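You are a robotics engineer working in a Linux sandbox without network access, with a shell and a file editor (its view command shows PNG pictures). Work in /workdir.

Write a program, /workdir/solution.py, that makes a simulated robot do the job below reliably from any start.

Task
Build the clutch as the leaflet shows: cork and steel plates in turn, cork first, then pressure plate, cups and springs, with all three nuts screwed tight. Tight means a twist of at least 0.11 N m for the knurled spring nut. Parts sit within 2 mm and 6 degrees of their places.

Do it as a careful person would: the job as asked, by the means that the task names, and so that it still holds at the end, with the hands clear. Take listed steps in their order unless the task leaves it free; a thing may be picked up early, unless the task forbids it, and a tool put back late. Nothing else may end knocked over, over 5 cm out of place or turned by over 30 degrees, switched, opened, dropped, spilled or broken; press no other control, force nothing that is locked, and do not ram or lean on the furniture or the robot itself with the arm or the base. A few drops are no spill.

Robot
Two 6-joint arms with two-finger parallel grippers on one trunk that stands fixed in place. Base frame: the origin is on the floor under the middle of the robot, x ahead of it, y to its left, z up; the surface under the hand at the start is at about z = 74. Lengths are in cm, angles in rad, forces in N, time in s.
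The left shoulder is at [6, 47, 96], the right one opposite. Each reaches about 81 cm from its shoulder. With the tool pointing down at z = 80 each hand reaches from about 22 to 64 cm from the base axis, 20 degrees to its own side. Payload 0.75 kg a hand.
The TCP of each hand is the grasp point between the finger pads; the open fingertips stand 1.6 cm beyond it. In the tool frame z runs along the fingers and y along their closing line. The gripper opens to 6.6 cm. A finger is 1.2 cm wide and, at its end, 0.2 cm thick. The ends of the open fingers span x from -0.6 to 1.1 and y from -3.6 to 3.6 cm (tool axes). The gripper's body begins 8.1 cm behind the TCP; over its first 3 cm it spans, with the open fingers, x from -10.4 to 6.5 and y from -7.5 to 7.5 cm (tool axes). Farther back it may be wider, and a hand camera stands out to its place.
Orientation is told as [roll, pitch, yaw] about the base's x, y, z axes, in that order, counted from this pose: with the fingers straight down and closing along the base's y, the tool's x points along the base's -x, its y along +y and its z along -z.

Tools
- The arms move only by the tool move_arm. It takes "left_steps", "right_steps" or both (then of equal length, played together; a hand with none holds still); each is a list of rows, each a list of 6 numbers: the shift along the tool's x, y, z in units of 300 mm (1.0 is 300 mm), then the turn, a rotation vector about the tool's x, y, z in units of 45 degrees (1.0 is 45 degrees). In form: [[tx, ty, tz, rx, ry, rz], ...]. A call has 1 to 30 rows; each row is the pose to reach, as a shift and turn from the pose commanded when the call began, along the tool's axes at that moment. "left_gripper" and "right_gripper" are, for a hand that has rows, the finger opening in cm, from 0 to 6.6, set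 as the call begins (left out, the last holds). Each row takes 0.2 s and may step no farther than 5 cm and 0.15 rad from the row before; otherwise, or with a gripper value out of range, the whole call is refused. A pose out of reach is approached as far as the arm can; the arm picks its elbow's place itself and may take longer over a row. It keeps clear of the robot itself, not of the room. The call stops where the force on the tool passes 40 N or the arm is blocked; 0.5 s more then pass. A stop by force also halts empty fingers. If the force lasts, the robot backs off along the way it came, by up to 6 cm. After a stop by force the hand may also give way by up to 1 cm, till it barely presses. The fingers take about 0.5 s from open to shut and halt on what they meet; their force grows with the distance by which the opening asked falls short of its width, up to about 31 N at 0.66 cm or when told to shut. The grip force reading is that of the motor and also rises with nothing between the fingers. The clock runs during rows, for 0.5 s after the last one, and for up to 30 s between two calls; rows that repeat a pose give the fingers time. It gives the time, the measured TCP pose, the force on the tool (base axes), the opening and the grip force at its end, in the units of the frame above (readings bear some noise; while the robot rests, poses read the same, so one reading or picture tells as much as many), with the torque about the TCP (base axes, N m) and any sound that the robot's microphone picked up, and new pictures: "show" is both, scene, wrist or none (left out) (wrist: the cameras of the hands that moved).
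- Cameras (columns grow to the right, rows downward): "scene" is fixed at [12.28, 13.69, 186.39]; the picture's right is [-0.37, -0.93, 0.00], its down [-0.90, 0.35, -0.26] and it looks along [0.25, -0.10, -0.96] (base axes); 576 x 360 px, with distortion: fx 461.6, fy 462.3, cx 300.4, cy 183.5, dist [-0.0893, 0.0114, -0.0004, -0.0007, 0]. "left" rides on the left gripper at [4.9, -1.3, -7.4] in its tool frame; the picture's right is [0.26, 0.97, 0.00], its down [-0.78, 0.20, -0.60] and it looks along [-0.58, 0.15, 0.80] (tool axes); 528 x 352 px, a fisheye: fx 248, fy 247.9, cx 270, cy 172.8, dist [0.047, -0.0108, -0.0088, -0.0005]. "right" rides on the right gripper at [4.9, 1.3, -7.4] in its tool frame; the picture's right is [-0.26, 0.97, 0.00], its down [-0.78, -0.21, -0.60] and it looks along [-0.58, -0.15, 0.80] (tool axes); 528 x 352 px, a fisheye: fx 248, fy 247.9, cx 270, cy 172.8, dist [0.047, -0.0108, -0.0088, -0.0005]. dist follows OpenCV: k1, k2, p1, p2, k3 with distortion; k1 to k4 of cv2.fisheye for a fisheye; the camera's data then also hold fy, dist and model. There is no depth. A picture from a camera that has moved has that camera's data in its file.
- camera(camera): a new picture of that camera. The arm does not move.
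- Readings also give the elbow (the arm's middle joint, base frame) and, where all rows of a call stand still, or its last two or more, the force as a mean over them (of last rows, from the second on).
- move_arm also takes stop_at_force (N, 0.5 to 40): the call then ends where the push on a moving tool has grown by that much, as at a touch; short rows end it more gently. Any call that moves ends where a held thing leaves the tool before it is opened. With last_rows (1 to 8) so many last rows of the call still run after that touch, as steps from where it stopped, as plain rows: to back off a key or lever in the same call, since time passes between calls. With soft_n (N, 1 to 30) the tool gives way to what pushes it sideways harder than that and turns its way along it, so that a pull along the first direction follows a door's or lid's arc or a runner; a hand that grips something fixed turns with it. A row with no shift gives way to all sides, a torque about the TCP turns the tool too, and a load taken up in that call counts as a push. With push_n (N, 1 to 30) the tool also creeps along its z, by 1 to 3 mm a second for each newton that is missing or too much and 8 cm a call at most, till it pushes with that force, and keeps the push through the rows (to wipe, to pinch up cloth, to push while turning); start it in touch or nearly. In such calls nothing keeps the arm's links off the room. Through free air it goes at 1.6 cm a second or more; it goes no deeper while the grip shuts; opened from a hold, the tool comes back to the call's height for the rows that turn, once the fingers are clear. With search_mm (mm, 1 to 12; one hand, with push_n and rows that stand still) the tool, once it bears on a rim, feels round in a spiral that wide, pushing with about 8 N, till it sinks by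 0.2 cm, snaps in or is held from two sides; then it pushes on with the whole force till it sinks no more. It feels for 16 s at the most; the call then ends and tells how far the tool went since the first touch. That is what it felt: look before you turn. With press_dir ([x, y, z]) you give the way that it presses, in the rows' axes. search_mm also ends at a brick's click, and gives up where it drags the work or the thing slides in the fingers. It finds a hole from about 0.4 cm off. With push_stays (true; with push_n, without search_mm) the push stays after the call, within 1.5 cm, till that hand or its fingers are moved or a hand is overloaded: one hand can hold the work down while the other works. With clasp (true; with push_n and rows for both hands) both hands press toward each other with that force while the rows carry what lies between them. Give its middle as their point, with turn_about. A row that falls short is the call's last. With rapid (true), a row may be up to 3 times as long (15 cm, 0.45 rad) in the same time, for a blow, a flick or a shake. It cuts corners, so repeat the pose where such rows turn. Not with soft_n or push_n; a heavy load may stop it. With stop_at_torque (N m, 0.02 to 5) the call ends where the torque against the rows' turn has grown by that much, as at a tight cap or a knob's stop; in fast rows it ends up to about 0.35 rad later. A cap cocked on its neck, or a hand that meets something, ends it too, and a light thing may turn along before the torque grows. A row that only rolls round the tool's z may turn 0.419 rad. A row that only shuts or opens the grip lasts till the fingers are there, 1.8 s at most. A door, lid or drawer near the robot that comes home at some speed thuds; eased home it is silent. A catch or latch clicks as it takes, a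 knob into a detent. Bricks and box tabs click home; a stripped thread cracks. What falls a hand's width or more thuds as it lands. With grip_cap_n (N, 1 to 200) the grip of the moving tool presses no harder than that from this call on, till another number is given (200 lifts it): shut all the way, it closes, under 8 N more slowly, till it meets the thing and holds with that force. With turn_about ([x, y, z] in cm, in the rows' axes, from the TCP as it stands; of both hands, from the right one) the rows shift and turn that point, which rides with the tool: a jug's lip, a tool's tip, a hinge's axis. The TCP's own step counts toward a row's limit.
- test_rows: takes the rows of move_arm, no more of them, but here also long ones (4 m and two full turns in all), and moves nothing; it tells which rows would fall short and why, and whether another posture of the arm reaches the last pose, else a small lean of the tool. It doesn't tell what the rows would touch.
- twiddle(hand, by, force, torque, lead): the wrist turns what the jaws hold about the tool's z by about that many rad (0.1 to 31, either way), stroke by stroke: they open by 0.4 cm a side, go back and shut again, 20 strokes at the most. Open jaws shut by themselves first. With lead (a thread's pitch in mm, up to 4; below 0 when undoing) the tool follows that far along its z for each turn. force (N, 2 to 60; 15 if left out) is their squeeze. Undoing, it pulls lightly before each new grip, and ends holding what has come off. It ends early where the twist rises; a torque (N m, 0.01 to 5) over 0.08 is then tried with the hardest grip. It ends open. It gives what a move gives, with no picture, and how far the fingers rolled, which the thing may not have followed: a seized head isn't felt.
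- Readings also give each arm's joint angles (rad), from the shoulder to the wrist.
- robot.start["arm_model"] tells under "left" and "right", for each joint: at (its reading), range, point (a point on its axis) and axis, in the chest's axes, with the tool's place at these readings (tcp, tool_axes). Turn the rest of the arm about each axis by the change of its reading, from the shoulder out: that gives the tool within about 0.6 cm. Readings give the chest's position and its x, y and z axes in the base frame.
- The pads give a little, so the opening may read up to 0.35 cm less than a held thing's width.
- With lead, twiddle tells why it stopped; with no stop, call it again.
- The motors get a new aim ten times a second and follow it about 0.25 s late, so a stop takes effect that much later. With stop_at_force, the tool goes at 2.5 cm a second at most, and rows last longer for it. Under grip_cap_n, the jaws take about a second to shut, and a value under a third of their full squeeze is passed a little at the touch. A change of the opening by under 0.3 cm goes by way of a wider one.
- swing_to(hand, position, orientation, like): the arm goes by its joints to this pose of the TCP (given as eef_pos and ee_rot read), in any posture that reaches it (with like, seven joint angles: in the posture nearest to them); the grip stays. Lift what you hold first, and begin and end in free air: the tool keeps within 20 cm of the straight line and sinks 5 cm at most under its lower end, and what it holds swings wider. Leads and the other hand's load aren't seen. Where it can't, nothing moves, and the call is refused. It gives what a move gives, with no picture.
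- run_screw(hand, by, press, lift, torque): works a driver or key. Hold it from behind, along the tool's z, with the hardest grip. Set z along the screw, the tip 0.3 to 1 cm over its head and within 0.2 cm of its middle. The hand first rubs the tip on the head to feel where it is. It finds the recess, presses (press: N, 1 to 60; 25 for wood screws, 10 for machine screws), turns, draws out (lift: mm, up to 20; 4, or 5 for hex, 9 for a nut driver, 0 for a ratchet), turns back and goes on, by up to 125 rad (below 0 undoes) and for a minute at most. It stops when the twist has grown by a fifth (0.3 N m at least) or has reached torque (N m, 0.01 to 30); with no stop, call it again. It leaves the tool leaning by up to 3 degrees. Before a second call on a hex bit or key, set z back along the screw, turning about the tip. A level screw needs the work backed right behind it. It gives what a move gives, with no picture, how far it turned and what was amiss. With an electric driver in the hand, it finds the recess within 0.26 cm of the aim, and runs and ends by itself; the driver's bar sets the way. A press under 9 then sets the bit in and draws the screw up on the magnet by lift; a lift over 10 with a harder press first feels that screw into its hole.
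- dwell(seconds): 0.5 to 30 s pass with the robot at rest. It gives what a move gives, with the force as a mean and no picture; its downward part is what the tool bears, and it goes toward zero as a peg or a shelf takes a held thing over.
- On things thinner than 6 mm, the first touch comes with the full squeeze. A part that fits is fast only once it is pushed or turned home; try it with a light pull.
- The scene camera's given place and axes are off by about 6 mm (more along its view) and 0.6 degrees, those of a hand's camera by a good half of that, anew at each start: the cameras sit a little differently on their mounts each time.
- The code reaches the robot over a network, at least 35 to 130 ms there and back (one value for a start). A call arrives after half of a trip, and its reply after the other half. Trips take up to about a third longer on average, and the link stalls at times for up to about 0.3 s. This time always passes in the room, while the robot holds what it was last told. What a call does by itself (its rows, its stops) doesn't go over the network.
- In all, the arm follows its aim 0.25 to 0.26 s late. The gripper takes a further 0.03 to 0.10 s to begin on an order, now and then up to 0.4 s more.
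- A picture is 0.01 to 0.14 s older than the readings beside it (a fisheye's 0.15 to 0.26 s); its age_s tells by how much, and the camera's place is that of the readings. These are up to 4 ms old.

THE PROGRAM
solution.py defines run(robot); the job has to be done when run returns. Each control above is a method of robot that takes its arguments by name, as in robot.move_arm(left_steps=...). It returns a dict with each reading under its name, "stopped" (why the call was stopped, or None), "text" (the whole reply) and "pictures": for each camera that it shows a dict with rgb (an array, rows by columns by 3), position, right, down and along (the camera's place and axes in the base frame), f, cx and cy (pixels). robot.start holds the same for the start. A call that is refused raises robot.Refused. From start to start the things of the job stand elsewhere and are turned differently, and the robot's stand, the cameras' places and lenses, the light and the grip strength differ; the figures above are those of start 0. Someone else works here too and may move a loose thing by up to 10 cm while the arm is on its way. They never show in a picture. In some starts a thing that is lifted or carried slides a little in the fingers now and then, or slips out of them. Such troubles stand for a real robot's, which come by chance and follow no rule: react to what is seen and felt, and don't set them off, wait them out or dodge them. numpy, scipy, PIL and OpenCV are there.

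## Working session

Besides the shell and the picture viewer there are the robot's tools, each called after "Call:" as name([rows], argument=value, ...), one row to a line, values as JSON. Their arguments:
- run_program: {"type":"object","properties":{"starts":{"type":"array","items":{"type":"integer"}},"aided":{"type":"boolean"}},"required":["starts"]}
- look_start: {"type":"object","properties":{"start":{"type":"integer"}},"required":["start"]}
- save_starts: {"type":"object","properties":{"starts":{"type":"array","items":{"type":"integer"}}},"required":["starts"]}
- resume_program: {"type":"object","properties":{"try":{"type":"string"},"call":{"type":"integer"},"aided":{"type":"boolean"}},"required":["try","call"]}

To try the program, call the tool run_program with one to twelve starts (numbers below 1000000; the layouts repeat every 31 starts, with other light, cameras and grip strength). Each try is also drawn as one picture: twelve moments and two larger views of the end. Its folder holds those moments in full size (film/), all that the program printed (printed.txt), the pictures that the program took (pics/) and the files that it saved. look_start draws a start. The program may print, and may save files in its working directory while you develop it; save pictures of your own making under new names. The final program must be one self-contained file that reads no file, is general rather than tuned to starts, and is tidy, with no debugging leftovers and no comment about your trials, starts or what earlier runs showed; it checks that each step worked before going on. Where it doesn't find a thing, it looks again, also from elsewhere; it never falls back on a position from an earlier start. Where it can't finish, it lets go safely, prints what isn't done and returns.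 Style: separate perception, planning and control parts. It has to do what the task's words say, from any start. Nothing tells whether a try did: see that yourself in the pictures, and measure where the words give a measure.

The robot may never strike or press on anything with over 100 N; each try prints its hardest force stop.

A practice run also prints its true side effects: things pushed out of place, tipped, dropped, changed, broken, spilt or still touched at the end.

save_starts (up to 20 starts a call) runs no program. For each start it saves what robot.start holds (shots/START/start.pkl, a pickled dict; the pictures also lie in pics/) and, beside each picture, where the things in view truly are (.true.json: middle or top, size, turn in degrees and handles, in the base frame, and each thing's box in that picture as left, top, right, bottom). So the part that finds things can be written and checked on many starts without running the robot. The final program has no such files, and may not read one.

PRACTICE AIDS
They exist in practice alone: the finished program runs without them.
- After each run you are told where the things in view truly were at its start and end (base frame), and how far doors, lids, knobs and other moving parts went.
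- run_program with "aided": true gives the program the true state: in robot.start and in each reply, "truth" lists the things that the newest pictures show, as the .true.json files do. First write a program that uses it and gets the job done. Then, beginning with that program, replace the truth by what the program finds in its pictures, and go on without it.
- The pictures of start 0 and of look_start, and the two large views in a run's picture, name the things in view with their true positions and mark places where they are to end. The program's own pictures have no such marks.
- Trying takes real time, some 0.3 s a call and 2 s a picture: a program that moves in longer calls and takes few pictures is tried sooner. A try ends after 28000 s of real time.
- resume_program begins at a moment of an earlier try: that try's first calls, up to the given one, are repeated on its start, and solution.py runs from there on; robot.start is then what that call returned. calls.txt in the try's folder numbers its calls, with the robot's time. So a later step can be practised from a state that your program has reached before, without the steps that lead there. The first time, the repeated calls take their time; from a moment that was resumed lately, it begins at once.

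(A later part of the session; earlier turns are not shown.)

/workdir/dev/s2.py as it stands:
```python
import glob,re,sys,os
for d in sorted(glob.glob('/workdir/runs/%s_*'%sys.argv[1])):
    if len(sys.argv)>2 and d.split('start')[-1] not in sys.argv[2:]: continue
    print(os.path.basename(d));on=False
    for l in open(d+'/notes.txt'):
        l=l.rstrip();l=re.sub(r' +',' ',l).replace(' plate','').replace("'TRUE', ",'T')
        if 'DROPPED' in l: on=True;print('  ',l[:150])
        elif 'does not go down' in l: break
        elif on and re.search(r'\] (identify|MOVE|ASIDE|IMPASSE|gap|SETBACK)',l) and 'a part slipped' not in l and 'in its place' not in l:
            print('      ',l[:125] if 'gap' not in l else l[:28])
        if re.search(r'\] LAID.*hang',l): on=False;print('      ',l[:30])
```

```bash
cd /workdir; cat src/l_work.py; python3 dev/s2.py 030 110 | cut -c1-220 | head -90
```

```text
# --------------------------------------------------------------------------
# Control: looking, picking up and putting down
# --------------------------------------------------------------------------

SEE = {"rest": 2, "show": "wrist"}


class Load:
    """A part in a hand, its pose in the tool's frame, and the pose from which it was taken."""

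    def __init__(self, part, hold, held, origin):
        self.part, self.hold, self.held, self.origin = part, hold, held, origin
        self.shape = part.shape

    def points(self):
        return apply(self.held, self.shape.extent())

    def foot(self):
        """The middle of the part's underside, in the tool's frame."""
        return apply(self.held, self.shape.bottom * UP)

    def true_hold(self):
        return self.hold._replace(tool=inverse(self.held))


class Worker:
    """Handles the loose parts, with one arm at a time."""

    def __init__(self, robot):
        self.scene = Scene(robot.start)
        self.space = Space(self.scene)
        self.planner = Planner(self.scene, self.space)
        self.arms = {hand: Arm(robot, hand, self.scene.calibration) for hand in SIDES}
        self.arm, self.load = self.arms["left"], None
        self.parked = set()

    def park(self, hand):
        if hand not in self.parked:
            self.arm = self.arms[hand]
            self.go(pose(DOWNWARD, (32, 50 * SIDES[hand], 100)))
            self.parked.add(hand)

    def use(self, hand):
        """Makes a hand the working one, with the other out of its way."""
        for other in set(SIDES) - {hand}:
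            self.park(other)
        self.arm = self.arms[hand]
        self.parked.discard(hand)

    def go(self, tool, **options):
        arm = self.arm
        points = [HAND_BODY, finger_points(max(arm.gap, options.get("gap") or 0))[::3]]
        points += [self.load.points()] if self.load else []
        arm.travel(self.space.route(arm.hand, arm.joints, arm.joints_for(tool), np.concatenate(points)), **options)

    def rise(self, height=Planner.HOVER):
        self.arm.glide(raised(self.arm.tool(), height), 1.5, **SEE)

    def picture(self):
        return self.scene.calibration.picture(self.arm.shot())

    def look(self, target, distance, spin=0.0, slant=0.0, facing=UP, hands=SIDES):
        """Takes a picture of a point with the hand that sees it best; gives None if none does."""
        views = []
        for hand in hands:
            cost, tool = self.space.view(hand, np.asarray(target, float), distance, spin, slant, facing)
            views.append((cost + 0.25 * (hand != self.arm.hand), hand, tool))
        _, hand, tool = min(views, key=first)
        if tool is None:
            return None
        self.use(hand)
        self.go(tool, gap=6.6, **SEE)
        return self.picture()

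    def sight(self, part, reach):
        """Finds a loose part anew in the newest picture, and gives the change of its pose."""
        place = self.scene.refit(self.picture(), part, reach)
        if place is None:
            self.scene.lose(part)
            raise Setback("the %s is not where it was" % part.shape.name)
        change, part.pose = place @ inverse(part.pose), place
        return change

    def pick(self, part, move):
        self.use(move.hand)
        arm, hold = self.arm, move.hold
        tool = self.planner.attempt = move.grasp @ hold.tool
        self.go(raised(tool, Planner.HOVER), gap=max(hold.width + ROOM, 4.0), **SEE)
        tool = self.sight(part, 1.2) @ tool
        arm.glide(raised(tool, 2.0), 1.0, **SEE)
        tool = self.sight(part, 0.4) @ tool
        arm.edge(raised(tool, 1.1), hold.pinch, gap=hold.width + ROOM + 0.3)
        arm.settle(tool, hold.pinch, 0.2)
        if self.space.finger_gaps(apply(tool, Fingertips(hold.width + ROOM).ends()), part).min() > 0.1:
            arm.alight(tool, hold.pinch, 0.17 if isinstance(part.shape, Plate) else 0.3)
        else:
            arm.alight(raised(tool, 0.6), hold.pinch, 0.2)
            arm.descend(tool, hold.pinch)
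        arm.grip(0)
        note('gap', arm.gap, 'of', hold.width, arm.miss(tool, hold.pinch))
        if abs(arm.gap - hold.width + 0.12) > 0.35:
            arm.grip(max(arm.gap, hold.width) + ROOM)
            self.scene.lose(part)
            raise Setback("the fingers missed the %s" % part.shape.name)
        held = inverse(arm.tool()) @ tool @ inverse(hold.tool)
        held[1, 3] -= apply(held, apply(hold.tool, hold.pinch))[1]
        self.load = Load(part, hold, held, tool @ inverse(hold.tool))
        self.scene.parts.remove(part)
        foot = apply(part.pose, part.shape.extent())[:, 2].min()
        self.rise(max(Planner.HOVER, (TABLE + Basket.stud_top + 1 - foot) * self.scene.is_on_basket(part)))
        self.check_load(firm=False)

    def check_load(self, firm=True):
        """Finds how the part lies in the fingers now, and gives the picture."""
        load, tool, picture = self.load, self.arm.tool(), self.picture()
        if not self.arm.holds(load.hold.width):
            raise Setback("the %s slipped out" % load.shape.name)
        fit = self.scene.refit_held(picture, tool, load.shape, load.held, firm)
        note('held', in_tool(load.held, inverse(tool) @ fit.pose), '%.2f %d gap %.2f' % (fit.support, fit.count, self.arm.gap), tell(fit.pose), true_near(load.shape, fit.pose))
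        load.held, load.part.pose = inverse(tool) @ fit.pose, fit.pose
        return picture

    def let_go(self):
        """Opens the fingers a little; where they halt on something, the hand rises a little and opens them wider."""
        arm, load, self.load = self.arm, self.load, None
        shut = arm.gap
        for count in range(3):
            with suppress(Setback):
                if count:
                    arm.glide(raised(arm.tool(), 0.25))
                arm.grip(max(shut, load.hold.width) + load.shape.let_go + 0.35 * count)
            note('opened %.2f from %.2f' % (arm.gap, shut))
            if arm.gap > shut + 0.25:
                return

    def put_down(self, place):
        """Sets the held part down; `place` is its pose there."""
        arm, load = self.arm, self.load
        self.go(raised(place, Planner.HOVER) @ inverse(load.held), **SEE)
        self.check_load()
        arm.glide(raised(place, 1.2) @ inverse(load.held), 1.2)
        tool = raised(place, 0.05) @ inverse(load.held)
        arm.descend(tool, load.foot())
        note('put miss', arm.miss(tool, load.foot()))
        load.part.pose = shifted(place, -arm.miss(tool, load.foot())[:3] * (1, 1, 0))
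        self.scene.parts.append(load.part)
        self.let_go()
        self.rise()
        self.sight(load.part, 0.8)

    def drag_basket(self, drag):
        """Draws the basket a little way over the table, by one of its studs."""
        self.use(drag.hand)
        arm, basket = self.arm, self.scene.basket
        held = inverse(drag.tool) @ basket.pose
        self.go(raised(drag.tool, Planner.HOVER), gap=1.6, **SEE)
        self.sight_basket()
        tool = basket.pose @ inverse(held)
        arm.glide(raised(tool, 2.8), 1.0)
        arm.settle(tool, TIP, 0.15)
        arm.descend(tool, TIP)
        self.scene.basket_lost = True
        try:
            arm.grip(0)
            arm.haul(drag.shift)
        finally:
            shift = -arm.miss(tool, TIP)[:3] * (1, 1, 0)
            basket.pose, self.scene.basket_dragged = shifted(basket.pose, shift), self.scene.basket_dragged + shift
            arm.grip(1.6)
        self.rise()

    def sight_basket(self):
        """Finds the basket anew in the newest picture."""
        if not self.scene.refit_basket(self.picture()):
            self.scene.basket_lost = True
            raise Setback("the basket is not where it was")

    def withdraw(self):
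        """Takes the hand up and away from a step that failed; what it still holds is set down."""
        arm, load = self.arm, self.load
        clear = min(arm.tool()[2, 3] + Planner.HOVER, TABLE + 18)
        for _ in range(2):
            if arm.tool()[2, 3] < clear - 1.5:
                with suppress(Slip):
                    self.rise(clear - arm.tool()[2, 3])
        if load and not arm.holds(load.hold.width):
            self.scene.lose(Thing(load.shape, arm.tool() @ load.held))
            self.load = None
        if self.load:
            place = self.planner.resting_place(arm.hand, load.true_hold(), load.part)
            self.put_down(load.origin if place is None else place)


030_start110
       [61] LAID cork hang -0.04 [-0.
       [103] LAID steel hang 0.06 [ 0
       [120] LAID steel hang -0.14 [ 
       [130] LAID steel hang -0.17 [ 
```

```bash
cd /workdir; sed -n '/^.*LAID cork/,$p' runs/030_start110/notes.txt | cut -c1-250 | head -120; cat runs/030_start110/printed.txt | head -20
```

```text
[61] LAID cork plate hang -0.04 [-0.03 -0.1   4.43] yaw 0.2 lean 0.4 want [0.  0.  4.5] yaw 0.0 lean 0.0 ('TRUE', [55.4, -0.6, 78.3], -33.0, 0) ('TRUE', [55.4, -0.6, 78.3], -94.0, 0)
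[61] SEAT steel plate sim 217 real 386
[61] ASIDE pressure plate 0.65 right
[63] sight pressure plate [ 60.81 -41.42  76.49] yaw 17.1 lean 1.0 0.76 133 [-0.12  0.46  0.67] ('TRUE', [60.8, -40.8, 77.3], -72.0, 0)
[63]    colour 1.00 merit 0.64
[64] sight pressure plate [ 60.81 -41.44  76.56] yaw 17.1 lean 0.6 0.76 142 [-0.   -0.01  0.07] ('TRUE', [60.8, -40.8, 77.3], -72.0, 0)
[64]    colour 1.00 merit 0.64
[65]     edge -0.61 [ 0.05 -0.02  0.19  0.  ]
[66]     edge -0.68 [ 0.11 -0.02 -0.09 -0.  ]
[67]     edge -0.23 [ 0.22 -0.01  0.23 -0.  ]
[68]     edge 0.00 [ 0.13  0.01 -0.02  0.  ]
[69]     edge 0.00 [-0.33  0.02  0.01 -0.  ]
[70] gap 1.2 of 1.2 [-0.36  0.01  0.15 -0.  ]
[71] held [-0.14 -0.04 -0.02 -0.39 -0.36  0.06] 0.80 98 gap 1.20 [ 60.78 -41.46  80.78] yaw -102.8 lean 0.9 ('TRUE', [60.7, -40.7, 81.5], -72.0, 1)
[72] held [ 0.03  0.01 -0.07 -0.38  0.37 -0.02] 0.74 99 gap 1.20 [ 47.51 -53.61  79.37] yaw -118.6 lean 0.6 ('TRUE', [47.7, -53.1, 80.0], -88.0, 1)
[74]     edge -0.76 [-0.08  0.04 -0.03  0.  ]
[75]     edge -0.21 [ 0.04 -0.08  0.01  0.  ]
[75] put miss [ 0.04 -0.08 -0.06  0.  ]
[76] opened 1.70 from 1.20
[77] sight pressure plate [ 47.45 -53.69  74.16] yaw -118.8 lean 1.1 0.76 135 [-0.    0.05 -0.22] ('TRUE', [47.7, -53.2, 74.8], -88.0, 0)
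[77]    colour 1.00 merit 0.64
[78] suspect steel plate 0.26 [ 48.63 -52.22  74.88] yaw 37.5 lean 32.6
[79] identify steel plate [ 47.32 -53.58  74.67] yaw 15.3 lean 1.1 0.40 282 ('TRUE', [47.7, -40.1, 76.4], -83.0, 0)
[79]    colour 0.00 merit 0.37
[80] suspect steel plate 0.13 [ 49.02 -52.15  76.62] yaw -27.5 lean 1.6
[81] identify steel plate [ 46.48 -53.57  77.28] yaw 5.0 lean 11.0 0.19 261 ('TRUE', [47.7, -40.1, 76.4], -83.0, 0)
[81]    colour 0.31 merit 0.17
[81] suspect steel plate 0.08 [ 49.09 -52.12  77.  ] yaw 35.3 lean 21.1
[82] identify steel plate [ 48.49 -51.71  76.92] yaw 12.1 lean 10.4 0.23 282 ('TRUE', [47.7, -40.1, 76.4], -83.0, 0)
[82]    colour 0.76 merit 0.24
[83] suspect steel plate 0.32 [ 48.3  -50.91  77.  ] yaw 15.0 lean 6.6
[84] identify steel plate [ 48.15 -52.13  76.93] yaw 15.1 lean 5.4 0.19 282 ('TRUE', [47.7, -40.1, 76.4], -83.0, 0)
[84]    colour 0.51 merit 0.18
[84] suspect steel plate 0.40 [ 48.74 -49.44  78.5 ] yaw 8.6 lean 78.6
[85] identify steel plate [ 47.49 -53.43  77.8 ] yaw 27.5 lean 1.1 0.20 274 ('TRUE', [47.7, -40.1, 76.4], -83.0, 0)
[85]    colour 0.61 merit 0.18
[85] MOVE steel plate 2.72 right 30 True [ 47.35 -26.94  75.99] yaw -12.4 lean 2.5
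[86] sight steel plate [ 47.38 -27.09  76.19] yaw -11.9 lean 1.2 0.34 275 [ 0.03 -0.15  0.2 ] ('TRUE', [47.2, -26.3, 76.4], -102.0, 0)
[86]    colour 1.00 merit 0.43
[87] sight steel plate [ 47.45 -27.16  76.18] yaw -12.5 lean 1.4 0.54 231 [ 0.07 -0.07 -0.01] ('TRUE', [47.2, -26.3, 76.4], -102.0, 0)
[87]    colour 1.00 merit 0.48
[88]     edge -0.95 [ 0.02 -0.03 -0.19  0.  ]
[89]     edge -0.51 [0.12 0.15 0.02 0.  ]
[90]     edge -0.16 [-0.24 -0.04 -0.14  0.  ]
[91]     edge -0.14 [ 0.03 -0.14  0.08 -0.01]
[92]     edge 0.00 [ 0.02  0.08 -0.04  0.  ]
[93]     edge -0.43 [-0.02  0.02  0.08  0.  ]
[94] gap 1.29 of 1.3450000000000002 [ 0.03  0.04 -0.03 -0.  ]
[95] held [-0.02 -0.04 -0.12  1.39 -0.57  0.41] 0.30 173 gap 1.29 [ 47.25 -27.3   80.74] yaw 45.9 lean 1.6 ('TRUE', [47.1, -26.4, 80.9], -103.0, 1)
[96] STOPPED stopped in row 14 (right hand): the held thing left the tool; the commanded pose is now the measured one
[96] SETBACK a part slipped out of the fingers
[98] suspect steel plate 0.30 [57.7   1.21 75.29] yaw 6.2 lean 8.2
[100] identify steel plate [54.91 -4.64 75.54] yaw -28.0 lean 1.6 0.28 268 ('TRUE', [51.2, -10.9, 75.6], -70.0, 1)
[100]    colour 0.89 merit 0.26
[100] suspect steel plate 0.29 [ 50.76 -12.1   76.93] yaw 23.2 lean 12.3
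[102] identify steel plate [ 51.45 -11.89  76.38] yaw 19.6 lean 4.5 0.30 282 ('TRUE', [51.2, -10.9, 75.6], -70.0, 1)
[102]    colour 1.00 merit 0.39
[103]   basket 0.46 514 [55.91 -1.27 73.8 ] yaw -94.0 lean 0.9 ('TRUE', [55.4, -0.6, 78.3], -94.0, 0)
[103]   seat fits [0.35 0.26 0.25 0.21 0.31 0.23 0.3  0.21 0.22 0.27 0.19 0.23 0.19 0.25 0.19 0.32]
[103]   seat fit [ 0.08 -0.2   4.66] yaw 32.8 lean 1.3 0.40 171
[103]    colour 0.52
[103] LAID steel plate hang 0.06 [ 0.08 -0.2   4.66] yaw 32.8 lean 1.3 want [0.  0.  4.7] yaw 30.0 lean 0.0 ('TRUE', [51.2, -10.9, 75.6], -70.0, 1) ('TRUE', [55.4, -0.6, 78.3], -94.0, 0)
[103] SEAT steel plate sim 366 real 742
[103] MOVE steel plate 2.09 right 30 True [ 51.45 -11.89  76.38] yaw 19.6 lean 4.5
[104] sight steel plate [ 51.59 -11.77  75.43] yaw 20.4 lean 2.8 0.33 208 [ 0.14  0.12 -0.95] ('TRUE', [51.2, -10.9, 75.6], -70.0, 1)
[104]    colour 1.00 merit 0.38
[105] sight steel plate [ 51.61 -11.79  75.43] yaw 20.1 lean 2.8 0.64 214 [ 0.02 -0.02  0.  ] ('TRUE', [51.2, -10.9, 75.6], -70.0, 1)
[105]    colour 1.00 merit 0.59
[106]     edge -0.73 [ 0.01  0.04 -0.16 -0.  ]
[107]     edge -0.49 [-0.03 -0.02 -0.05  0.  ]
[108]     edge -0.16 [-0.18 -0.12 -0.18  0.  ]
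[109]     edge -0.17 [-0.17 -0.12 -0.17 -0.01]
[110]     edge -0.17 [-0.12 -0.05 -0.16 -0.  ]
[111]     edge -0.17 [-0.11 -0.05 -0.16  0.  ]
[112]     edge 0.00 [ 0.03 -0.03 -0.03  0.  ]
[113]     edge -0.63 [-0.26 -0.26 -0.61 -0.  ]
[114]     edge -0.61 [-0.28 -0.28 -0.6  -0.01]
[115] gap 1.12 of 1.3450000000000002 [-0.36 -0.4  -0.81 -0.01]
[116] STOPPED stopped in row 3 (right hand): the held thing left the tool; the commanded pose is now the measured one
[116] SETBACK a part slipped out of the fingers
[118] suspect steel plate 0.32 [ 51.17 -10.39  75.43] yaw -30.0 lean 3.4
[119] identify steel plate [ 51.27 -10.38  75.37] yaw -29.4 lean 2.5 0.40 282 ('TRUE', [50.9, -9.8, 75.6], -59.0, 2)
[119]    colour 1.00 merit 0.43
[120]   basket 0.48 509 [55.95 -1.26 73.77] yaw -93.8 lean 0.8 ('TRUE', [55.4, -0.6, 78.3], -94.0, 0)
[120]   seat fits [0.37 0.25 0.27 0.18 0.32 0.25 0.32 0.22 0.25 0.27 0.23 0.26 0.22 0.23 0.21 0.26]
[120]   seat fit [ 0.11 -0.17  4.71] yaw 32.4 lean 0.7 0.42 174
[120]    colour 0.54
[120] LAID steel plate hang -0.14 [ 0.11 -0.17  4.71] yaw 32.4 lean 0.7 want [0.  0.  4.9] yaw 30.0 lean 0.0 ('TRUE', [50.9, -9.8, 75.6], -59.0, 2) ('TRUE', [55.4, -0.6, 78.3], -94.0, 0)
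[120] SEAT steel plate sim 410 real 859
[120] MOVE steel plate 2.18 right 30 True [ 51.27 -10.38  75.37] yaw -29.4 lean 2.5
[121] sight steel plate [ 51.26 -10.35  75.63] yaw -29.8 lean 1.6 0.73 203 [-0.01  0.02  0.26] ('TRUE', [50.9, -9.8, 75.6], -59.0, 2)
[121]    colour 1.00 merit 0.66
[122] sight steel plate [ 51.22 -10.38  75.55] yaw -29.9 lean 1.3 0.74 214 [-0.04 -0.03 -0.08] ('TRUE', [50.9, -9.8, 75.6], -59.0, 2)
[122]    colour 1.00 merit 0.67
[123]     edge -0.76 [ 0.16  0.06  0.14 -0.  ]
[124]     edge -0.72 [-0.01 -0.07 -0.06  0.  ]
[125]     edge -0.22 [-0.11 -0.05 -0.09  0.  ]
[126]     edge -0.17 [-0.05 -0.01  0.07  0.  ]
[127] gap 1.29 of 1.3450000000000002 [-0.14  0.06  0.01  0.  ]
[128] SETBACK the steel plate slipped out
[130]   basket 0.49 497 [55.94 -1.26 73.75] yaw -93.8 lean 0.8 ('TRUE', [55.4, -0.6, 78.3], -94.0, 0)
[130]   seat fits [0.35 0.22 0.28 0.17 0.31 0.22 0.31 0.22 0.23 0.28 0.23 0.29 0.19 0.24 0.19 0.18]
[130]   seat fit [ 0.12 -0.25  4.82] yaw 33.1 lean 1.5 0.40 181
[130]    colour 0.53
[130] LAID steel plate hang -0.17 [ 0.12 -0.25  4.82] yaw 33.1 lean 1.5 want [0.  0.  5.1] yaw 30.0 lean 0.0 ('TRUE', [55.1, -11.2, 79.8], -92.0, 91) ('TRUE', [55.4, -0.6, 78.3], -94.0, 0)
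[131] END sim 434 real 889 cpu 142 rss 321
Setback: a part slipped out of the fingers
Setback: a part slipped out of the fingers
Setback: the steel plate slipped out
The clutch is built, and all three nuts are tight.
```

```bash
cd /workdir; cat src/b_shapes.py | sed -n 1,330p
```

```text
# --------------------------------------------------------------------------
# Perception: the shapes of things, as the edges that an eye sees of them
#
# edges(eye) gives points, tangents and whether each is in sight, all in the
# thing's own frame.
# --------------------------------------------------------------------------

def arc(radius, height, count, start=0.0, end=2 * np.pi, centre=(0, 0)):
    angle = start + (np.arange(count) + 0.5) / count * (end - start)
    cos, sin, zero = np.cos(angle), np.sin(angle), np.zeros(count)
    return (np.c_[centre[0] + radius * cos, centre[1] + radius * sin, zero + height],
            np.c_[-sin, cos, zero])


def line(start, end, count):
    start, end = np.array(start, float), np.array(end, float)
    share = (np.arange(count)[:, None] + 0.5) / count
    return start + share * (end - start), np.tile(unit(end - start), (count, 1))


def joined(pieces):
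    return tuple(np.concatenate(column) for column in zip(*pieces))


def repeated(pieces, count):
    """Edges copied evenly round the z axis."""
    points, tangents = joined(pieces)
    turns = [rot_z(2 * np.pi * k / count).T for k in range(count)]
    return joined([(points @ r, tangents @ r) for r in turns])


def rectangle(low, high, height, count):
    corners = [(low[0], low[1]), (high[0], low[1]), (high[0], high[1]), (low[0], high[1])]
    return joined([line((*corners[k - 1], height), (*corners[k], height), count) for k in range(4)])


def flanks(eye, radius, low, high, count, centre=(0, 0)):
    """The two outline edges of an upright cylinder."""
    offset = eye[:2] - np.asarray(centre)
    spread = np.arccos(min(radius / (np.hypot(*offset) + 1e-9), 1.0))
    bearing = np.arctan2(offset[1], offset[0])
    feet = [centre + radius * heading(bearing + side * spread)[:2] for side in (-1, 1)]
    return joined([line((*foot, low), (*foot, high), count) for foot in feet])


def sight_at(points, eye, height):
    """Where the lines of sight from points to the eye pass a height."""
    share = (height - points[:, 2]) / (eye[2] - points[:, 2])
    return points + share[:, None] * (eye - points)


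def everything(edges):
    return (*edges, np.ones(len(edges[0]), bool))


def screened(screens, place, points, eye):
    """Whether any of some things hides each point of a shape that stands at a place."""
    hidden = np.zeros(len(points), bool)
    for screen in screens:
        local = inverse(screen.pose) @ place
        hidden |= screen.shape.hides(apply(local, points), apply(local, eye))
    return hidden


class Thing:
    """Something in the room: its shape and where it was last seen."""

    def __init__(self, shape, place):
        self.shape, self.pose = shape, place


class Screened:
    """A shape near a place, less the edges that other things hide from one camera."""

    def __init__(self, shape, place, screens, camera):
        eye = apply(inverse(place), camera[:3, 3])
        self.shape, self.open = shape, ~screened(screens, place, shape.edges(eye)[0], eye)

    def edges(self, eye):
        points, tangents, seen = self.shape.edges(eye)
        return points, tangents, seen & self.open


class Fingertips:
    """The outlines of the two fingertips, in the tool's frame."""

    far, near, end, thick = -0.15, 0.8, 1.6, 0.27
    far_slope, near_slope, toe_in, back_slope = 0.36, 0.207, 0.1, 0.415

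    def __init__(self, gap):
        self.gap = gap

    def corners(self, side, rise):
        """Far and near corners of the pad, then of the back, at a height over the tip."""
        pad = self.gap / 2 + self.toe_in * rise
        back = self.gap / 2 + min(self.thick + self.back_slope * rise, 2.5)
        return np.array([(x, side * y, self.end - rise) for y in (pad, back) for x in (
            self.far - self.far_slope * rise, self.near + self.near_slope * rise)])

    def ends(self):
        return np.r_[self.corners(-1, 0), self.corners(1, 0)]

    def edges(self, eye):
        pieces = []
        for side in (-1, 1):
            tip, upper = self.corners(side, 0), self.corners(side, 2.5)
            pieces += [line(tip[0], tip[1], 10), line(tip[0], upper[0], 14), line(tip[3], upper[3], 14)]
        return everything(joined(pieces))

    def hulls(self):
        """Convex pieces that enclose the fingers."""
        for side in (-1, 1):
            yield np.r_[self.corners(side, 0), self.corners(side, 5.4)]
            yield np.r_[self.corners(side, 4), self.corners(side, 8.5)]
            yield np.array([(x, side * (self.gap / 2 + y), z) for y in (0.4, 2.45) for x, z in (
                (1.8, -3.8), (2.65, -4.6), (2.95, -5.2), (2.9, -5.9), (2.2, -7.5), (0, -7.5))])


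class Tray:
    """A white board with four pairs of rails; its frame lies on the table amid the rails."""

    name, size = "tray", 24.0
    half_depth, inner, outer, top, peg_top = 13.55, 19.65, 13.45, 1.4, 2.3
    rail_top, rail_half_length, rail_half_width, rail_spacing = 2.3, 5.5, 0.3, 2.2
    slot_x, slot_y = 6.8, 6.9

    def __init__(self, side):
        self.side = side

    def bounds(self):
        ends = sorted((self.side * self.outer, -self.side * self.inner))
        return np.array([-self.half_depth, ends[0]]), np.array([self.half_depth, ends[1]])

    def slots(self):
        return np.array([(x * self.slot_x, y * self.slot_y) for x in (-1, 1) for y in (-1, 1)])

    def rails(self):
        return np.array([slot + (0, side * self.rail_spacing) for slot in self.slots() for side in (-1, 1)])

    def pegs(self):
        return np.array([(x, -16.8 * self.side) for x in np.linspace(-10.4, 10.4, 4 + self.side)])

    def spots(self):
        """The corners and the pegs, which look like small parts from afar."""
        low, high = self.bounds()
        return np.r_[list(itertools.product(*zip(low + 0.6, high - 0.6))), self.pegs()]

    def rests(self):
        """Where a plate can lie clear of the board: on two rails, or on a rail and a corner peg."""
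        return np.r_[self.slots(), [(x, -12.55 * self.side) for x in (-9.75, 9.75)]]

    def sidings(self):
        """Where a plate can lie on the table just beyond the board's outer edge."""
        return [(x, self.side * (self.outer + 6.6)) for x in (-7, -1, 5)]

    def distance(self, points):
        low, high = self.bounds()
        rail = np.array([self.rail_half_length, self.rail_half_width, self.rail_top])
        rails = box_distance(points[:, None] - np.c_[self.rails(), np.zeros(8)], -rail, rail)
        pegs = cylinder_distance(points[:, None] - np.c_[self.pegs(), np.zeros(4 + self.side)], 0.25, 0, self.peg_top)
        return np.c_[box_distance(points, (*low, 0), (*high, self.top)), rails, pegs].min(axis=1)

    def face(self):
        """Points all over the board."""
        low, high = self.bounds()
        return np.array(list(itertools.product(*np.linspace(low + 1, high - 1, 14).T, [self.top])))

    def outline(self):
        rails = [line((x - 3, y, 0), (x + 3, y, 0), 8) for x, y in self.rails()]
        return joined([rectangle(*self.bounds(), 0, 50)] + rails)

    def edges(self, eye):
        pieces = [rectangle(*self.bounds(), self.top, 50)]
        for x, y in self.rails():
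            for side in (-1, 1):
                edge = y + side * self.rail_half_width
                pieces.append(line((x - 2.4, edge, self.rail_top), (x + 2.4, edge, self.rail_top), 5))
        return everything(joined(pieces))


class Leaflet:
    """A board that leans back on a stand; its frame lies amid its lower edge, with x to the back."""

    name, size = "leaflet", 38.0
    half_width, length, lean, foot = 21.0, 29.7, 30 * DEG, 0.7

    def board(self):
        return pose(rot_y(self.lean), (0, 0, self.foot))

    def corners(self):
        return apply(self.board(), [(0, side * self.half_width, rise) for side, rise in (
            (-1, 0), (1, 0), (1, self.length), (-1, self.length))])

    def hulls(self):
        """The leaflet but for its lowest strip, before which a part may stand."""
        return [self.corners() + (2.5, 0, 3)]

    def edges(self, eye):
        corners = self.corners()
        return everything(joined([line(corners[k - 1], corners[k], 40) for k in range(4)]))

    def distance(self, points):
        return box_distance(apply(inverse(self.board()), points),
                            (0, -self.half_width, -10), (25, self.half_width, self.length))


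class Part:
    """What the loose parts share: they are round and reach from `bottom` to `top` along their z."""

    let_go = 0.5

    def hides(self, points, eye):
        """Whether the part lies between each point and the eye."""
        hidden = np.zeros(len(points), bool)
        for height in np.linspace(self.bottom, self.top, 2 + int((self.top - self.bottom) / 0.5)):
            between = (height - points[:, 2]) * np.sign(eye[2] - height) > 0.08
            hidden |= between & (self.distance(sight_at(points, eye, height)) < 0.08)
        return hidden

    def hulls(self):
        return [self.extent()]

    def extent(self):
        """Points round the part's widest."""
        return np.concatenate([arc(self.size - 0.3, height, 12)[0] for height in (self.bottom, self.top)])


class Plate(Part):
    """What the plates share; a plate's frame lies on its top.

    `side` tells on whose tray a kind is laid out, and `redness` is the range of that tone on its top.
    """

    size, top, reversible, drop, close_look = 5.7, 0.0, False, 0.1, 20
    most_hang, touch_radius = 0.35, 4.3

    @property
    def bottom(self):
        return -self.thick

    def outline(self):
        return joined([arc(self.inner, 0, 60), arc(self.outer, 0, 80)])

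    def face(self):
        """Points on the top of the ring that all plates have."""
        return np.concatenate([arc(radius, 0, 72)[0] for radius in (4.1, 4.4, 4.7)])

    def distance(self, points):
        return np.maximum(cylinder_distance(points, self.outer, -self.thick, 0),
                          self.inner - np.hypot(points[:, 0], points[:, 1]))


class CorkPlate(Plate):
    """A ring with six outer tabs and eighteen cork pads."""

    name, side, symmetry, redness = "cork plate", "left", 6, (0.2, 0.85)
    inner, outer, thick = 3.75, 5.08, 0.3
    tab_end, tab_half_width = 5.56, 0.585
    pad_inner, pad_outer, pad_half_angle = 3.76, 5.04, 8 * DEG

    def edges(self, eye):
        half, inside, outside = self.pad_half_angle, self.pad_inner, self.pad_outer
        pad = [arc(outside, 0, 4, -half, half), arc(inside, 0, 3, -half, half)]
        pad += [line((inside + 0.1) * heading(a), (outside - 0.1) * heading(a), 3) for a in (-half, half)]
        width, level = self.tab_half_width, -0.08
        tab = [arc(self.tab_end, level, 5, -0.08, 0.08)]
        tab += [line((outside + 0.1, y, level), (self.tab_end - 0.1, y, level), 2) for y in (-width, width)]
        return everything(joined([repeated(pad, 18), repeated(tab, 6)]))


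class SteelPlate(Plate):
    """A ring with six inner teeth."""

    name, side, symmetry, redness, let_go = "steel plate", "right", 6, (-0.4, 0.2), 0.7
    inner, outer, thick = 3.61, 4.955, 0.2
    tooth_end, tooth_half_width = 3.31, 0.4

    def edges(self, eye):
        width = self.tooth_half_width
        sector = [arc(self.inner, 0, 14, 0.16, np.pi / 3 - 0.16), arc(self.tooth_end, 0, 5, -0.09, 0.09),
                  arc(self.outer, 0, 22, 0, np.pi / 3)]
        sector += [line((self.tooth_end + 0.05, y, 0), (self.inner - 0.08, y, 0), 3) for y in (-width, width)]
        return everything(repeated(sector, 6))


class PressurePlate(Plate):
    """A red disc with three holes and a knob."""

    name, side, symmetry, redness, most_hang = "pressure plate", "right", 3, (0.85, 3.0), 0.5
    inner, outer, thick = 1.0, 5.1, 0.38
    hole, hole_circle, knob, top = 0.84, 2.11, 0.6, 1.2

    def holes(self):
        return np.array([self.hole_circle * heading(k * 2 * np.pi / 3) for k in range(3)])

    def outline(self):
        return arc(self.outer, 0, 90)

    def distance(self, points):
        off_holes = np.linalg.norm(points[:, None, :2] - self.holes()[:, :2], axis=2).min(axis=1)
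        return np.minimum(np.maximum(cylinder_distance(points, self.outer, -self.thick, 0), self.hole - off_holes),
                          cylinder_distance(points, self.knob, 0, self.top))

    def edges(self, eye):
        holes = repeated([arc(self.hole, 0, 24, centre=(self.hole_circle, 0))], 3)
        points, tangents = joined([arc(self.outer, 0, 90), holes])
        rim = np.arange(len(points)) < 90
        outward = np.c_[tangents[:, 1], -tangents[:, 0]] * np.where(rim, 1, -1)[:, None]
        side_shows = np.sum(outward * (eye - points)[:, :2], axis=1) > 0
        points[side_shows, 2] = -self.thick
        seen = np.ones(len(points), bool)
        for height in (0.4, 0.8, self.top):
            seen &= np.hypot(*sight_at(points, eye, height)[:, :2].T) > self.knob + 0.1
        return points, tangents, seen


class Basket:
    """The slotted basket with hub and studs on its blue base; its frame lies on the table."""

    name, symmetry, size = "clutch basket", 1, 12.0
    base_x, base_y, base_top = 7.6, 6.8, 1.5
    gear, floor = 6.4, 4.2
    wall_inner, wall_outer, wall_top, wall_shoulder = 5.21, 5.6, 6.73, 6.6
    slot_half_width, slot_mouth = 0.66, 0.95
    hub_inner, hub_outer, hub_top, hub_ribs = 3.03, 3.3, 5.95, 3.62
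    stud, stud_circle, stud_top, first_stud = 0.25, 2.11, 8.6, np.pi / 2

    def __init__(self):
        self.mounted = []
```

```bash
cd /workdir; cat dev/s2.py; python3 dev/s2.py 030 103 105 106 | cut -c1-200 | head -120
```

```text
import glob,re,sys,os
for d in sorted(glob.glob('/workdir/runs/%s_*'%sys.argv[1])):
    if len(sys.argv)>2 and d.split('start')[-1] not in sys.argv[2:]: continue
    print(os.path.basename(d));on=False
    for l in open(d+'/notes.txt'):
        l=l.rstrip();l=re.sub(r' +',' ',l).replace(' plate','').replace("'TRUE', ",'T')
        if 'DROPPED' in l: on=True;print('  ',l[:150])
        elif 'does not go down' in l: break
        elif on and re.search(r'\] (identify|MOVE|ASIDE|IMPASSE|gap|SETBACK)',l) and 'a part slipped' not in l and 'in its place' not in l:
            print('      ',l[:125] if 'gap' not in l else l[:28])
        if re.search(r'\] LAID.*hang',l): on=False;print('      ',l[:30])
030_start103
   [66] DROPPED [([40.6, -10.1, 78.2], 47)]
       [69] identify cork [ 40.4 -10.28 78.18] yaw 2.4 lean 46.8 0.64 288 (T[40.6, -10.1, 78.2], 113.0, 47)
       [73] MOVE cork 1.40 right 0 True [ 40.4 -10.28 78.18] yaw 2.4 lean 46.8
       [80] gap 1.73 of 1.809999999
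   [84] DROPPED [([51.1, -16.4, 78.4], 42)]
       [87] identify cork [ 50.96 -16.73 78.44] yaw -0.1 lean 42.2 0.67 283 (T[51.1, -16.4, 78.4], 53.0, 42)
       [91] MOVE cork 1.32 right 0 True [ 50.96 -16.73 78.44] yaw -0.1 lean 42.2
       [97] gap 1.71 of 1.809999999
       [107] LAID cork hang 0.03 [ 0.
   [118] DROPPED [([42.0, -6.1, 79.0], 49)]
       [121] identify steel [44.69 -8.99 74.06] yaw 0.9 lean 5.3 0.27 265 (T[42.0, -6.1, 79.0], 33.0, 49)
       [123] identify steel [41.77 -6.34 79.05] yaw -5.7 lean 49.2 0.79 282 (T[42.0, -6.1, 79.0], 33.0, 49)
       [124] LAID steel hang -0.06 [-
   [152] DROPPED [([46.4, -17.8, 78.8], 60)]
       [155] identify pressure [ 46.38 -17.6 78.38] yaw -3.9 lean 60.1 0.67 158 (T[46.4, -17.8, 78.8], 160.0, 60)
       [158] MOVE pressure 1.53 right 15 True [ 46.38 -17.6 78.38] yaw -3.9 lean 60.1
       [164] gap 1.19 of 1.2 [-0.01
   [168] DROPPED []
       [173] MOVE pressure 1.16 right 15 True [30.93 -9.12 75.41] yaw 39.4 lean 0.9
       [179] gap 0.0 of 1.2 [ 0.01 
       [180] SETBACK the fingers missed the pressure
       [182] MOVE pressure 1.22 right 15 True [31.04 -9.25 75.51] yaw 39.2 lean 2.0
       [188] gap 0.0 of 1.2 [-0.09 
       [189] SETBACK the fingers missed the pressure
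       [191] MOVE pressure 1.24 right 0 True [31.06 -9.25 75.52] yaw 39.4 lean 1.9
       [197] gap 0.0 of 1.2 [ 0.01 
       [198] SETBACK the fingers missed the pressure
       [200] MOVE pressure 1.27 right 0 True [31.04 -9.23 75.51] yaw 39.3 lean 2.2
       [206] gap 0.0 of 1.2 [ 0.11 
       [207] SETBACK the fingers missed the pressure
       [209] MOVE pressure 1.30 right 0 True [31.03 -9.23 75.52] yaw 39.4 lean 2.0
       [214] gap 0.0 of 1.2 [ 0.11 
       [215] SETBACK the fingers missed the pressure
       [217] MOVE pressure 1.34 right 0 True [31.05 -9.22 75.49] yaw 39.3 lean 2.0
       [223] gap 0.0 of 1.2 [-0.03 
       [224] SETBACK the fingers missed the pressure
       [226] MOVE pressure 1.39 right 0 True [31.04 -9.21 75.5 ] yaw 39.2 lean 1.8
       [233] gap 0.02 of 1.2 [ 0.02
       [234] SETBACK the fingers missed the pressure
       [234] IMPASSE the fingers missed the pressure
030_start105
   [47] DROPPED [([42.8, 12.8, 78.5], 45)]
       [52] MOVE cork 0.64 left 0 True [42.94 12.77 78.69] yaw 11.7 lean 45.0
       [59] gap 1.71 of 1.809999999
   [63] DROPPED [([44.6, 19.9, 81.5], 15)]
       [69] MOVE cork 0.47 left 0 True [44.88 20.01 81.67] yaw 22.8 lean 15.0
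       [76] gap 1.7 of 1.8099999999
       [86] LAID cork hang -0.05 [-0.
   [118] DROPPED [([47.7, 23.1, 80.9], 26)]
       [123] MOVE steel 1.25 left -15 True [47.84 23.2 81.07] yaw -9.2 lean 26.9
       [129] gap 1.27 of 1.34500000
   [133] DROPPED [([40.5, 20.3, 78.2], 57)]
       [136] identify steel [48.16 22.1 74.87] yaw -20.6 lean 8.4 0.34 240 (T[40.5, 20.3, 78.2], -154.0, 57)
       [137] identify steel [40.6 20.4 78.28] yaw -20.6 lean 56.4 0.67 282 (T[40.5, 20.3, 78.2], -154.0, 57)
       [140] MOVE steel 2.08 left 22 True [40.6 20.4 78.28] yaw -20.6 lean 56.4
       [147] gap 1.27 of 1.34500000
       [158] LAID steel hang 1.66 [0.
       [159] LAID steel hang 1.77 [ 0
       [167] LAID steel hang 0.58 [ 0
       [175] LAID steel hang -0.00 [-
   [202] DROPPED [([46.8, 25.9, 78.9], 64)]
       [208] MOVE pressure 1.48 left 15 True [47.09 25.51 78.57] yaw -3.8 lean 64.6
       [215] gap 1.18 of 1.2 [-0.15
   [219] DROPPED [([40.0, 16.9, 78.9], 64)]
       [225] MOVE pressure 1.56 left 15 True [40.56 17.06 78.61] yaw -24.6 lean 63.9
       [232] gap 1.18 of 1.2 [-0.01
030_start106
   [49] DROPPED [([48.2, 14.6, 78.3], 49)]
       [54] identify cork [48.65 14.91 78.48] yaw -30.5 lean 48.9 0.58 288 (T[48.2, 14.6, 78.3], -155.0, 49)
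       [58] MOVE cork 1.23 left 0 True [48.65 14.91 78.48] yaw -30.5 lean 48.9
       [66] gap 1.69 of 1.809999999
   [70] DROPPED [([38.3, 13.0, 79.4], 48)]
       [73] identify cork [38.7 13.29 79.47] yaw 27.2 lean 47.2 0.63 288 (T[38.3, 13.0, 79.4], -104.0, 48)
       [77] MOVE cork 4.12 left -15 True [38.7 13.29 79.47] yaw 27.2 lean 47.2
       [84] gap 0.0 of 1.8099999999
       [85] SETBACK the fingers missed the cork
       [88] identify cork [38.73 13.1 79.56] yaw 27.6 lean 47.8 0.62 288 (T[38.3, 12.9, 79.5], -104.0, 48)
       [92] MOVE cork 4.87 left -15 True [38.73 13.1 79.56] yaw 27.6 lean 47.8
       [97] gap 0.0 of 1.8099999999
       [98] SETBACK the fingers missed the cork
       [102] identify cork [35.16 10.15 78.36] yaw 27.1 lean 50.8 0.64 288 (T[34.8, 9.9, 78.3], -42.0, 50)
       [106] MOVE cork 0.91 left 0 True [35.16 10.15 78.36] yaw 27.1 lean 50.8
       [114] gap 1.69 of 1.80999999
       [125] LAID cork hang -0.01 [ 0
   [152] DROPPED [([35.9, 9.0, 78.0], 54)]
       [156] identify steel [39.5 10.99 74.77] yaw -18.8 lean 2.9 0.29 266 (T[35.9, 9.0, 78.0], -33.0, 54)
       [157] identify steel [36.26 9.21 78.03] yaw 9.8 lean 53.9 0.63 282 (T[35.9, 9.0, 78.0], -33.0, 54)
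       [158] LAID steel hang 2.82 [-0
   [179] DROPPED [([45.2, 21.7, 75.6], 179)]
       [183] LAID steel hang 2.64 [ 0
       [211] LAID steel hang 0.05 [0.
   [223] DROPPED [([38.7, 11.4, 82.2], 16)]
       [230] MOVE pressure 1.24 left 0 True [39.23 11.52 81.78] yaw 1.2 lean 15.6
       [236] gap 1.2 of 1.2 [ 0.05 
   [240] DROPPED [([50.1, 16.9, 76.7], 23)]
       [246] MOVE pressure 1.42 left 0 True [50.39 17.06 76.22] yaw 1.7 lean 23.9
       [254] gap 1.18 of 1.2 [-0.17
```

```bash
cd /workdir; sed -n 330,496p src/b_shapes.py
```

```text
    @property
    def level(self):
        """The height of the plates put in so far."""
        return max([self.floor] + [part.pose[2, 3] for part in self.mounted if isinstance(part.shape, Plate)])

    def studs(self):
        return np.array([self.stud_circle * heading(self.first_stud + k * 2 * np.pi / 3)[:2] for k in range(3)])

    def outline(self):
        return joined([arc(self.wall_outer, 0, 60), arc(self.wall_inner, 0, 40)])

    def hulls(self):
        base = itertools.product((-self.base_x, self.base_x), (-self.base_y, self.base_y), (0, self.base_top))
        return [np.array(list(base)), np.concatenate([arc(radius, height, 12)[0] for radius, height in (
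            (self.gear + 0.2, 2), (self.wall_outer + 0.2, self.wall_top), (self.stud_circle + 0.5, self.stud_top))])]

    def off_slot(self, points):
        """How far points lie from the middle of the nearest slot."""
        angle = wrap(np.arctan2(points[..., 1], points[..., 0]), np.pi / 3)
        return np.abs(np.hypot(points[..., 0], points[..., 1]) * np.sin(angle))

    def foot_distance(self, points):
        return np.minimum(box_distance(points, (-self.base_x, -self.base_y, 0), (self.base_x, self.base_y, self.base_top)),
                          cylinder_distance(points, self.gear + 0.2, 0, self.floor))

    def distance(self, points):
        """A rough distance, for a hand that passes by."""
        return np.minimum.reduce([self.foot_distance(points), cylinder_distance(points, self.wall_outer, 0, self.wall_top),
                                  cylinder_distance(points, self.stud_circle + 0.8, 0, self.stud_top + 0.5)])

    def close_distance(self, points, but=None):
        """The distance for fingers that reach in; `but` leaves out one stud with what is on it."""
        radius = np.hypot(points[:, 0], points[:, 1])
        wall = np.maximum.reduce([cylinder_distance(points, self.wall_outer, 0, self.wall_top),
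                                  self.wall_inner - radius, self.slot_half_width + 0.1 - self.off_slot(points)])
        hub = np.maximum(cylinder_distance(points, self.hub_outer, 0, self.hub_top), self.hub_inner - radius)
        others = [centre for k, centre in enumerate(self.studs()) if k != but]
        studs = [cylinder_distance(points - (*centre, 0), self.stud, 0, self.stud_top) for centre in others]
        parts = [part.shape.distance(apply(inverse(part.pose), points)) for part in self.mounted
                 if but is None or np.hypot(*(part.pose[:2, 3] - self.studs()[but])) > 1]
        return np.minimum.reduce([wall, hub, self.foot_distance(points)] + studs + parts)

    def stud_edges(self, eye, lowest):
        pieces = []
        for centre in self.studs():
            pieces += [flanks(eye, self.stud, lowest, self.stud_top - 0.2, 8, centre),
                       arc(self.stud, self.stud_top, 8, centre=centre)]
        return joined(pieces)

    def wall_edges(self):
        mouth, half = self.slot_mouth / self.wall_outer + 0.02, self.slot_half_width
        sector = [arc(self.wall_outer, self.wall_top, 20, mouth, np.pi / 3 - mouth),
                  arc(self.wall_inner, self.wall_shoulder, 8, mouth, np.pi / 3 - mouth)]
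        for radius, y in itertools.product((self.wall_inner, self.wall_outer), (-half, half)):
            x = np.sqrt(radius ** 2 - y ** 2)
            sector.append(line((x, y, self.floor + 0.1), (x, y, self.wall_shoulder - 0.1), 6))
        return repeated(sector, 6)

    def solid(self, points):
        radius, height = np.hypot(points[..., 0], points[..., 1]), points[..., 2]
        top = np.interp(radius, (self.wall_inner, self.wall_outer), (self.wall_shoulder, self.wall_top))
        wall = ((radius > self.wall_inner + 0.02) & (radius < self.wall_outer - 0.02)
                & (height < top - 0.02) & (self.off_slot(points) > self.slot_half_width + 0.02))
        hub = (radius > self.hub_inner + 0.02) & (radius < self.hub_outer - 0.02) & (height < self.hub_top - 0.02)
        pack = (radius < self.wall_inner) & (height < self.level - 0.1)
        return wall | hub | pack | ((radius < self.gear) & (height < self.floor - 0.1))

    def hides(self, points, eye):
        sight = (eye - points) / np.maximum(eye[2] - points[:, 2:], 1.0)
        rises = np.linspace(0.2, 2.45, 22) ** 2
        hidden = self.solid(points[:, None] + rises[None, :, None] * sight[:, None]).any(axis=1)
        return hidden | screened(self.mounted[7:], np.eye(4), points, eye)

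    def edges(self, eye):
        points, tangents = joined([
            rectangle((-self.base_x, -self.base_y), (self.base_x, self.base_y), self.base_top, 24),
            self.wall_edges(), self.stud_edges(eye, 6.0),
            arc(self.hub_inner, self.hub_top, 60), arc(self.hub_outer, self.hub_top, 60)])
        return points, tangents, ~self.hides(points, eye)


class Sleeve(Part):
    """What cups, springs and nuts share: a round body with a bore; its frame lies at its middle.

    profile() gives the barrels (radius, low, high) that make the body and the circles (radius, height)
    that show on its outside; `tint` is the range of its redness and yellowness.
    """

    size, symmetry, close_look = 1.5, 0, 14
    most_hang, touch_radius = 0.7, 0.9

    @property
    def top(self):
        return self.length / 2

    @property
    def bottom(self):
        return -self.length / 2

    def rests(self):
        """The poses in which the part can stand or lie on a level at height zero."""
        ends = [pose(rot_x(flip), self.top * UP) for flip in ((0,) if self.reversible else (0, np.pi))]
        lying = rot_y(np.pi / 2 - (self.rim - self.radius) / (self.length - 0.2))
        return ends + [pose(rot_z(yaw) @ lying, (self.rim + self.radius) / 2 * UP)
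                       for yaw in np.arange(0, 180 if self.reversible else 360, 15) * DEG]

    def edges(self, eye):
        barrels, circles = self.profile()
        bearing = np.arctan2(eye[1], eye[0])
        points, tangents = joined([arc(radius, height, 28, bearing, bearing + 2 * np.pi) for radius, height in circles] + [
            flanks(eye, radius, low + 0.1, high - 0.1, int(6 * (high - low))) for radius, low, high in barrels
            if high - low > 0.4])
        probes = points[:, None] + np.arange(0.35, 1.8, 0.15)[:, None] ** 2 * unit(eye - points)[:, None]
        seen = np.min([cylinder_distance(probes, *barrel) for barrel in barrels], axis=(0, 2)) > -0.015
        upper = eye[2] > 0
        end, bore = (self.top, self.bore) if upper else (self.bottom, self.lower_bore)
        mouth = arc(bore, end, 24)
        hole = arc(self.lower_bore if upper else self.bore, -end + self.floor, 16)
        return joined([(points, tangents, seen), (*mouth, np.full(24, abs(eye[2]) > 0.25 * np.linalg.norm(eye))),
                       (*hole, np.hypot(*sight_at(hole[0], eye, end)[:, :2].T) < bore - 0.1)])

    def distance(self, points):
        return cylinder_distance(points, self.rim, self.bottom, self.top)


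class Cup(Sleeve):
    """A grey cup with a flange at its top and a hole in its floor."""

    name, reversible = "spring cup", False
    radius, rim, length, bore, lower_bore, bevel, flange, floor = 0.8, 1.045, 2.0, 0.735, 0.335, 0.08, 0.15, 0.12
    grip, drop = 0.1, 0.8
    tint = (-0.15, -0.12), (0.06, 0.1)

    def profile(self):
        return ([(self.radius, self.bottom + self.bevel, self.top), (self.rim, self.top - self.flange, self.top)],
                [(self.rim, self.top - 0.01), (self.radius - self.bevel, self.bottom)])


class Spring(Sleeve):
    """A green coil."""

    name, reversible = "spring", True
    radius, rim, length, bore, lower_bore, bevel, floor = 0.62, 0.62, 3.0, 0.475, 0.475, 0.12, 0.0
    grip, drop = 0.45, 1.3
    tint = (-2.0, 0.05), (-0.25, 0.7)

    def profile(self):
        high = self.top - self.bevel
        return [(self.radius, -high, high)], [(self.radius, high), (self.radius, -high)]


class Nut(Sleeve):
    """A brass nut: a knurled barrel over a plain collar."""

    name, reversible = "nut", False
    radius, rim, length, bore, lower_bore, bevel, floor = 0.73, 0.73, 1.6, 0.34, 0.34, 0.085, 0.0
    collar, shoulder = 0.665, -0.255
    grip, drop, most_hang = 0.45, 0.0, np.inf
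    tint = (0.1, 0.52), (0.55, 2.0)

    def profile(self):
        face = self.radius - self.bevel
        return ([(self.radius, self.shoulder, self.top - self.bevel), (self.collar, self.bottom, self.top)],
                [(face, self.top), (self.radius, self.shoulder), (self.collar, self.bottom)])
```

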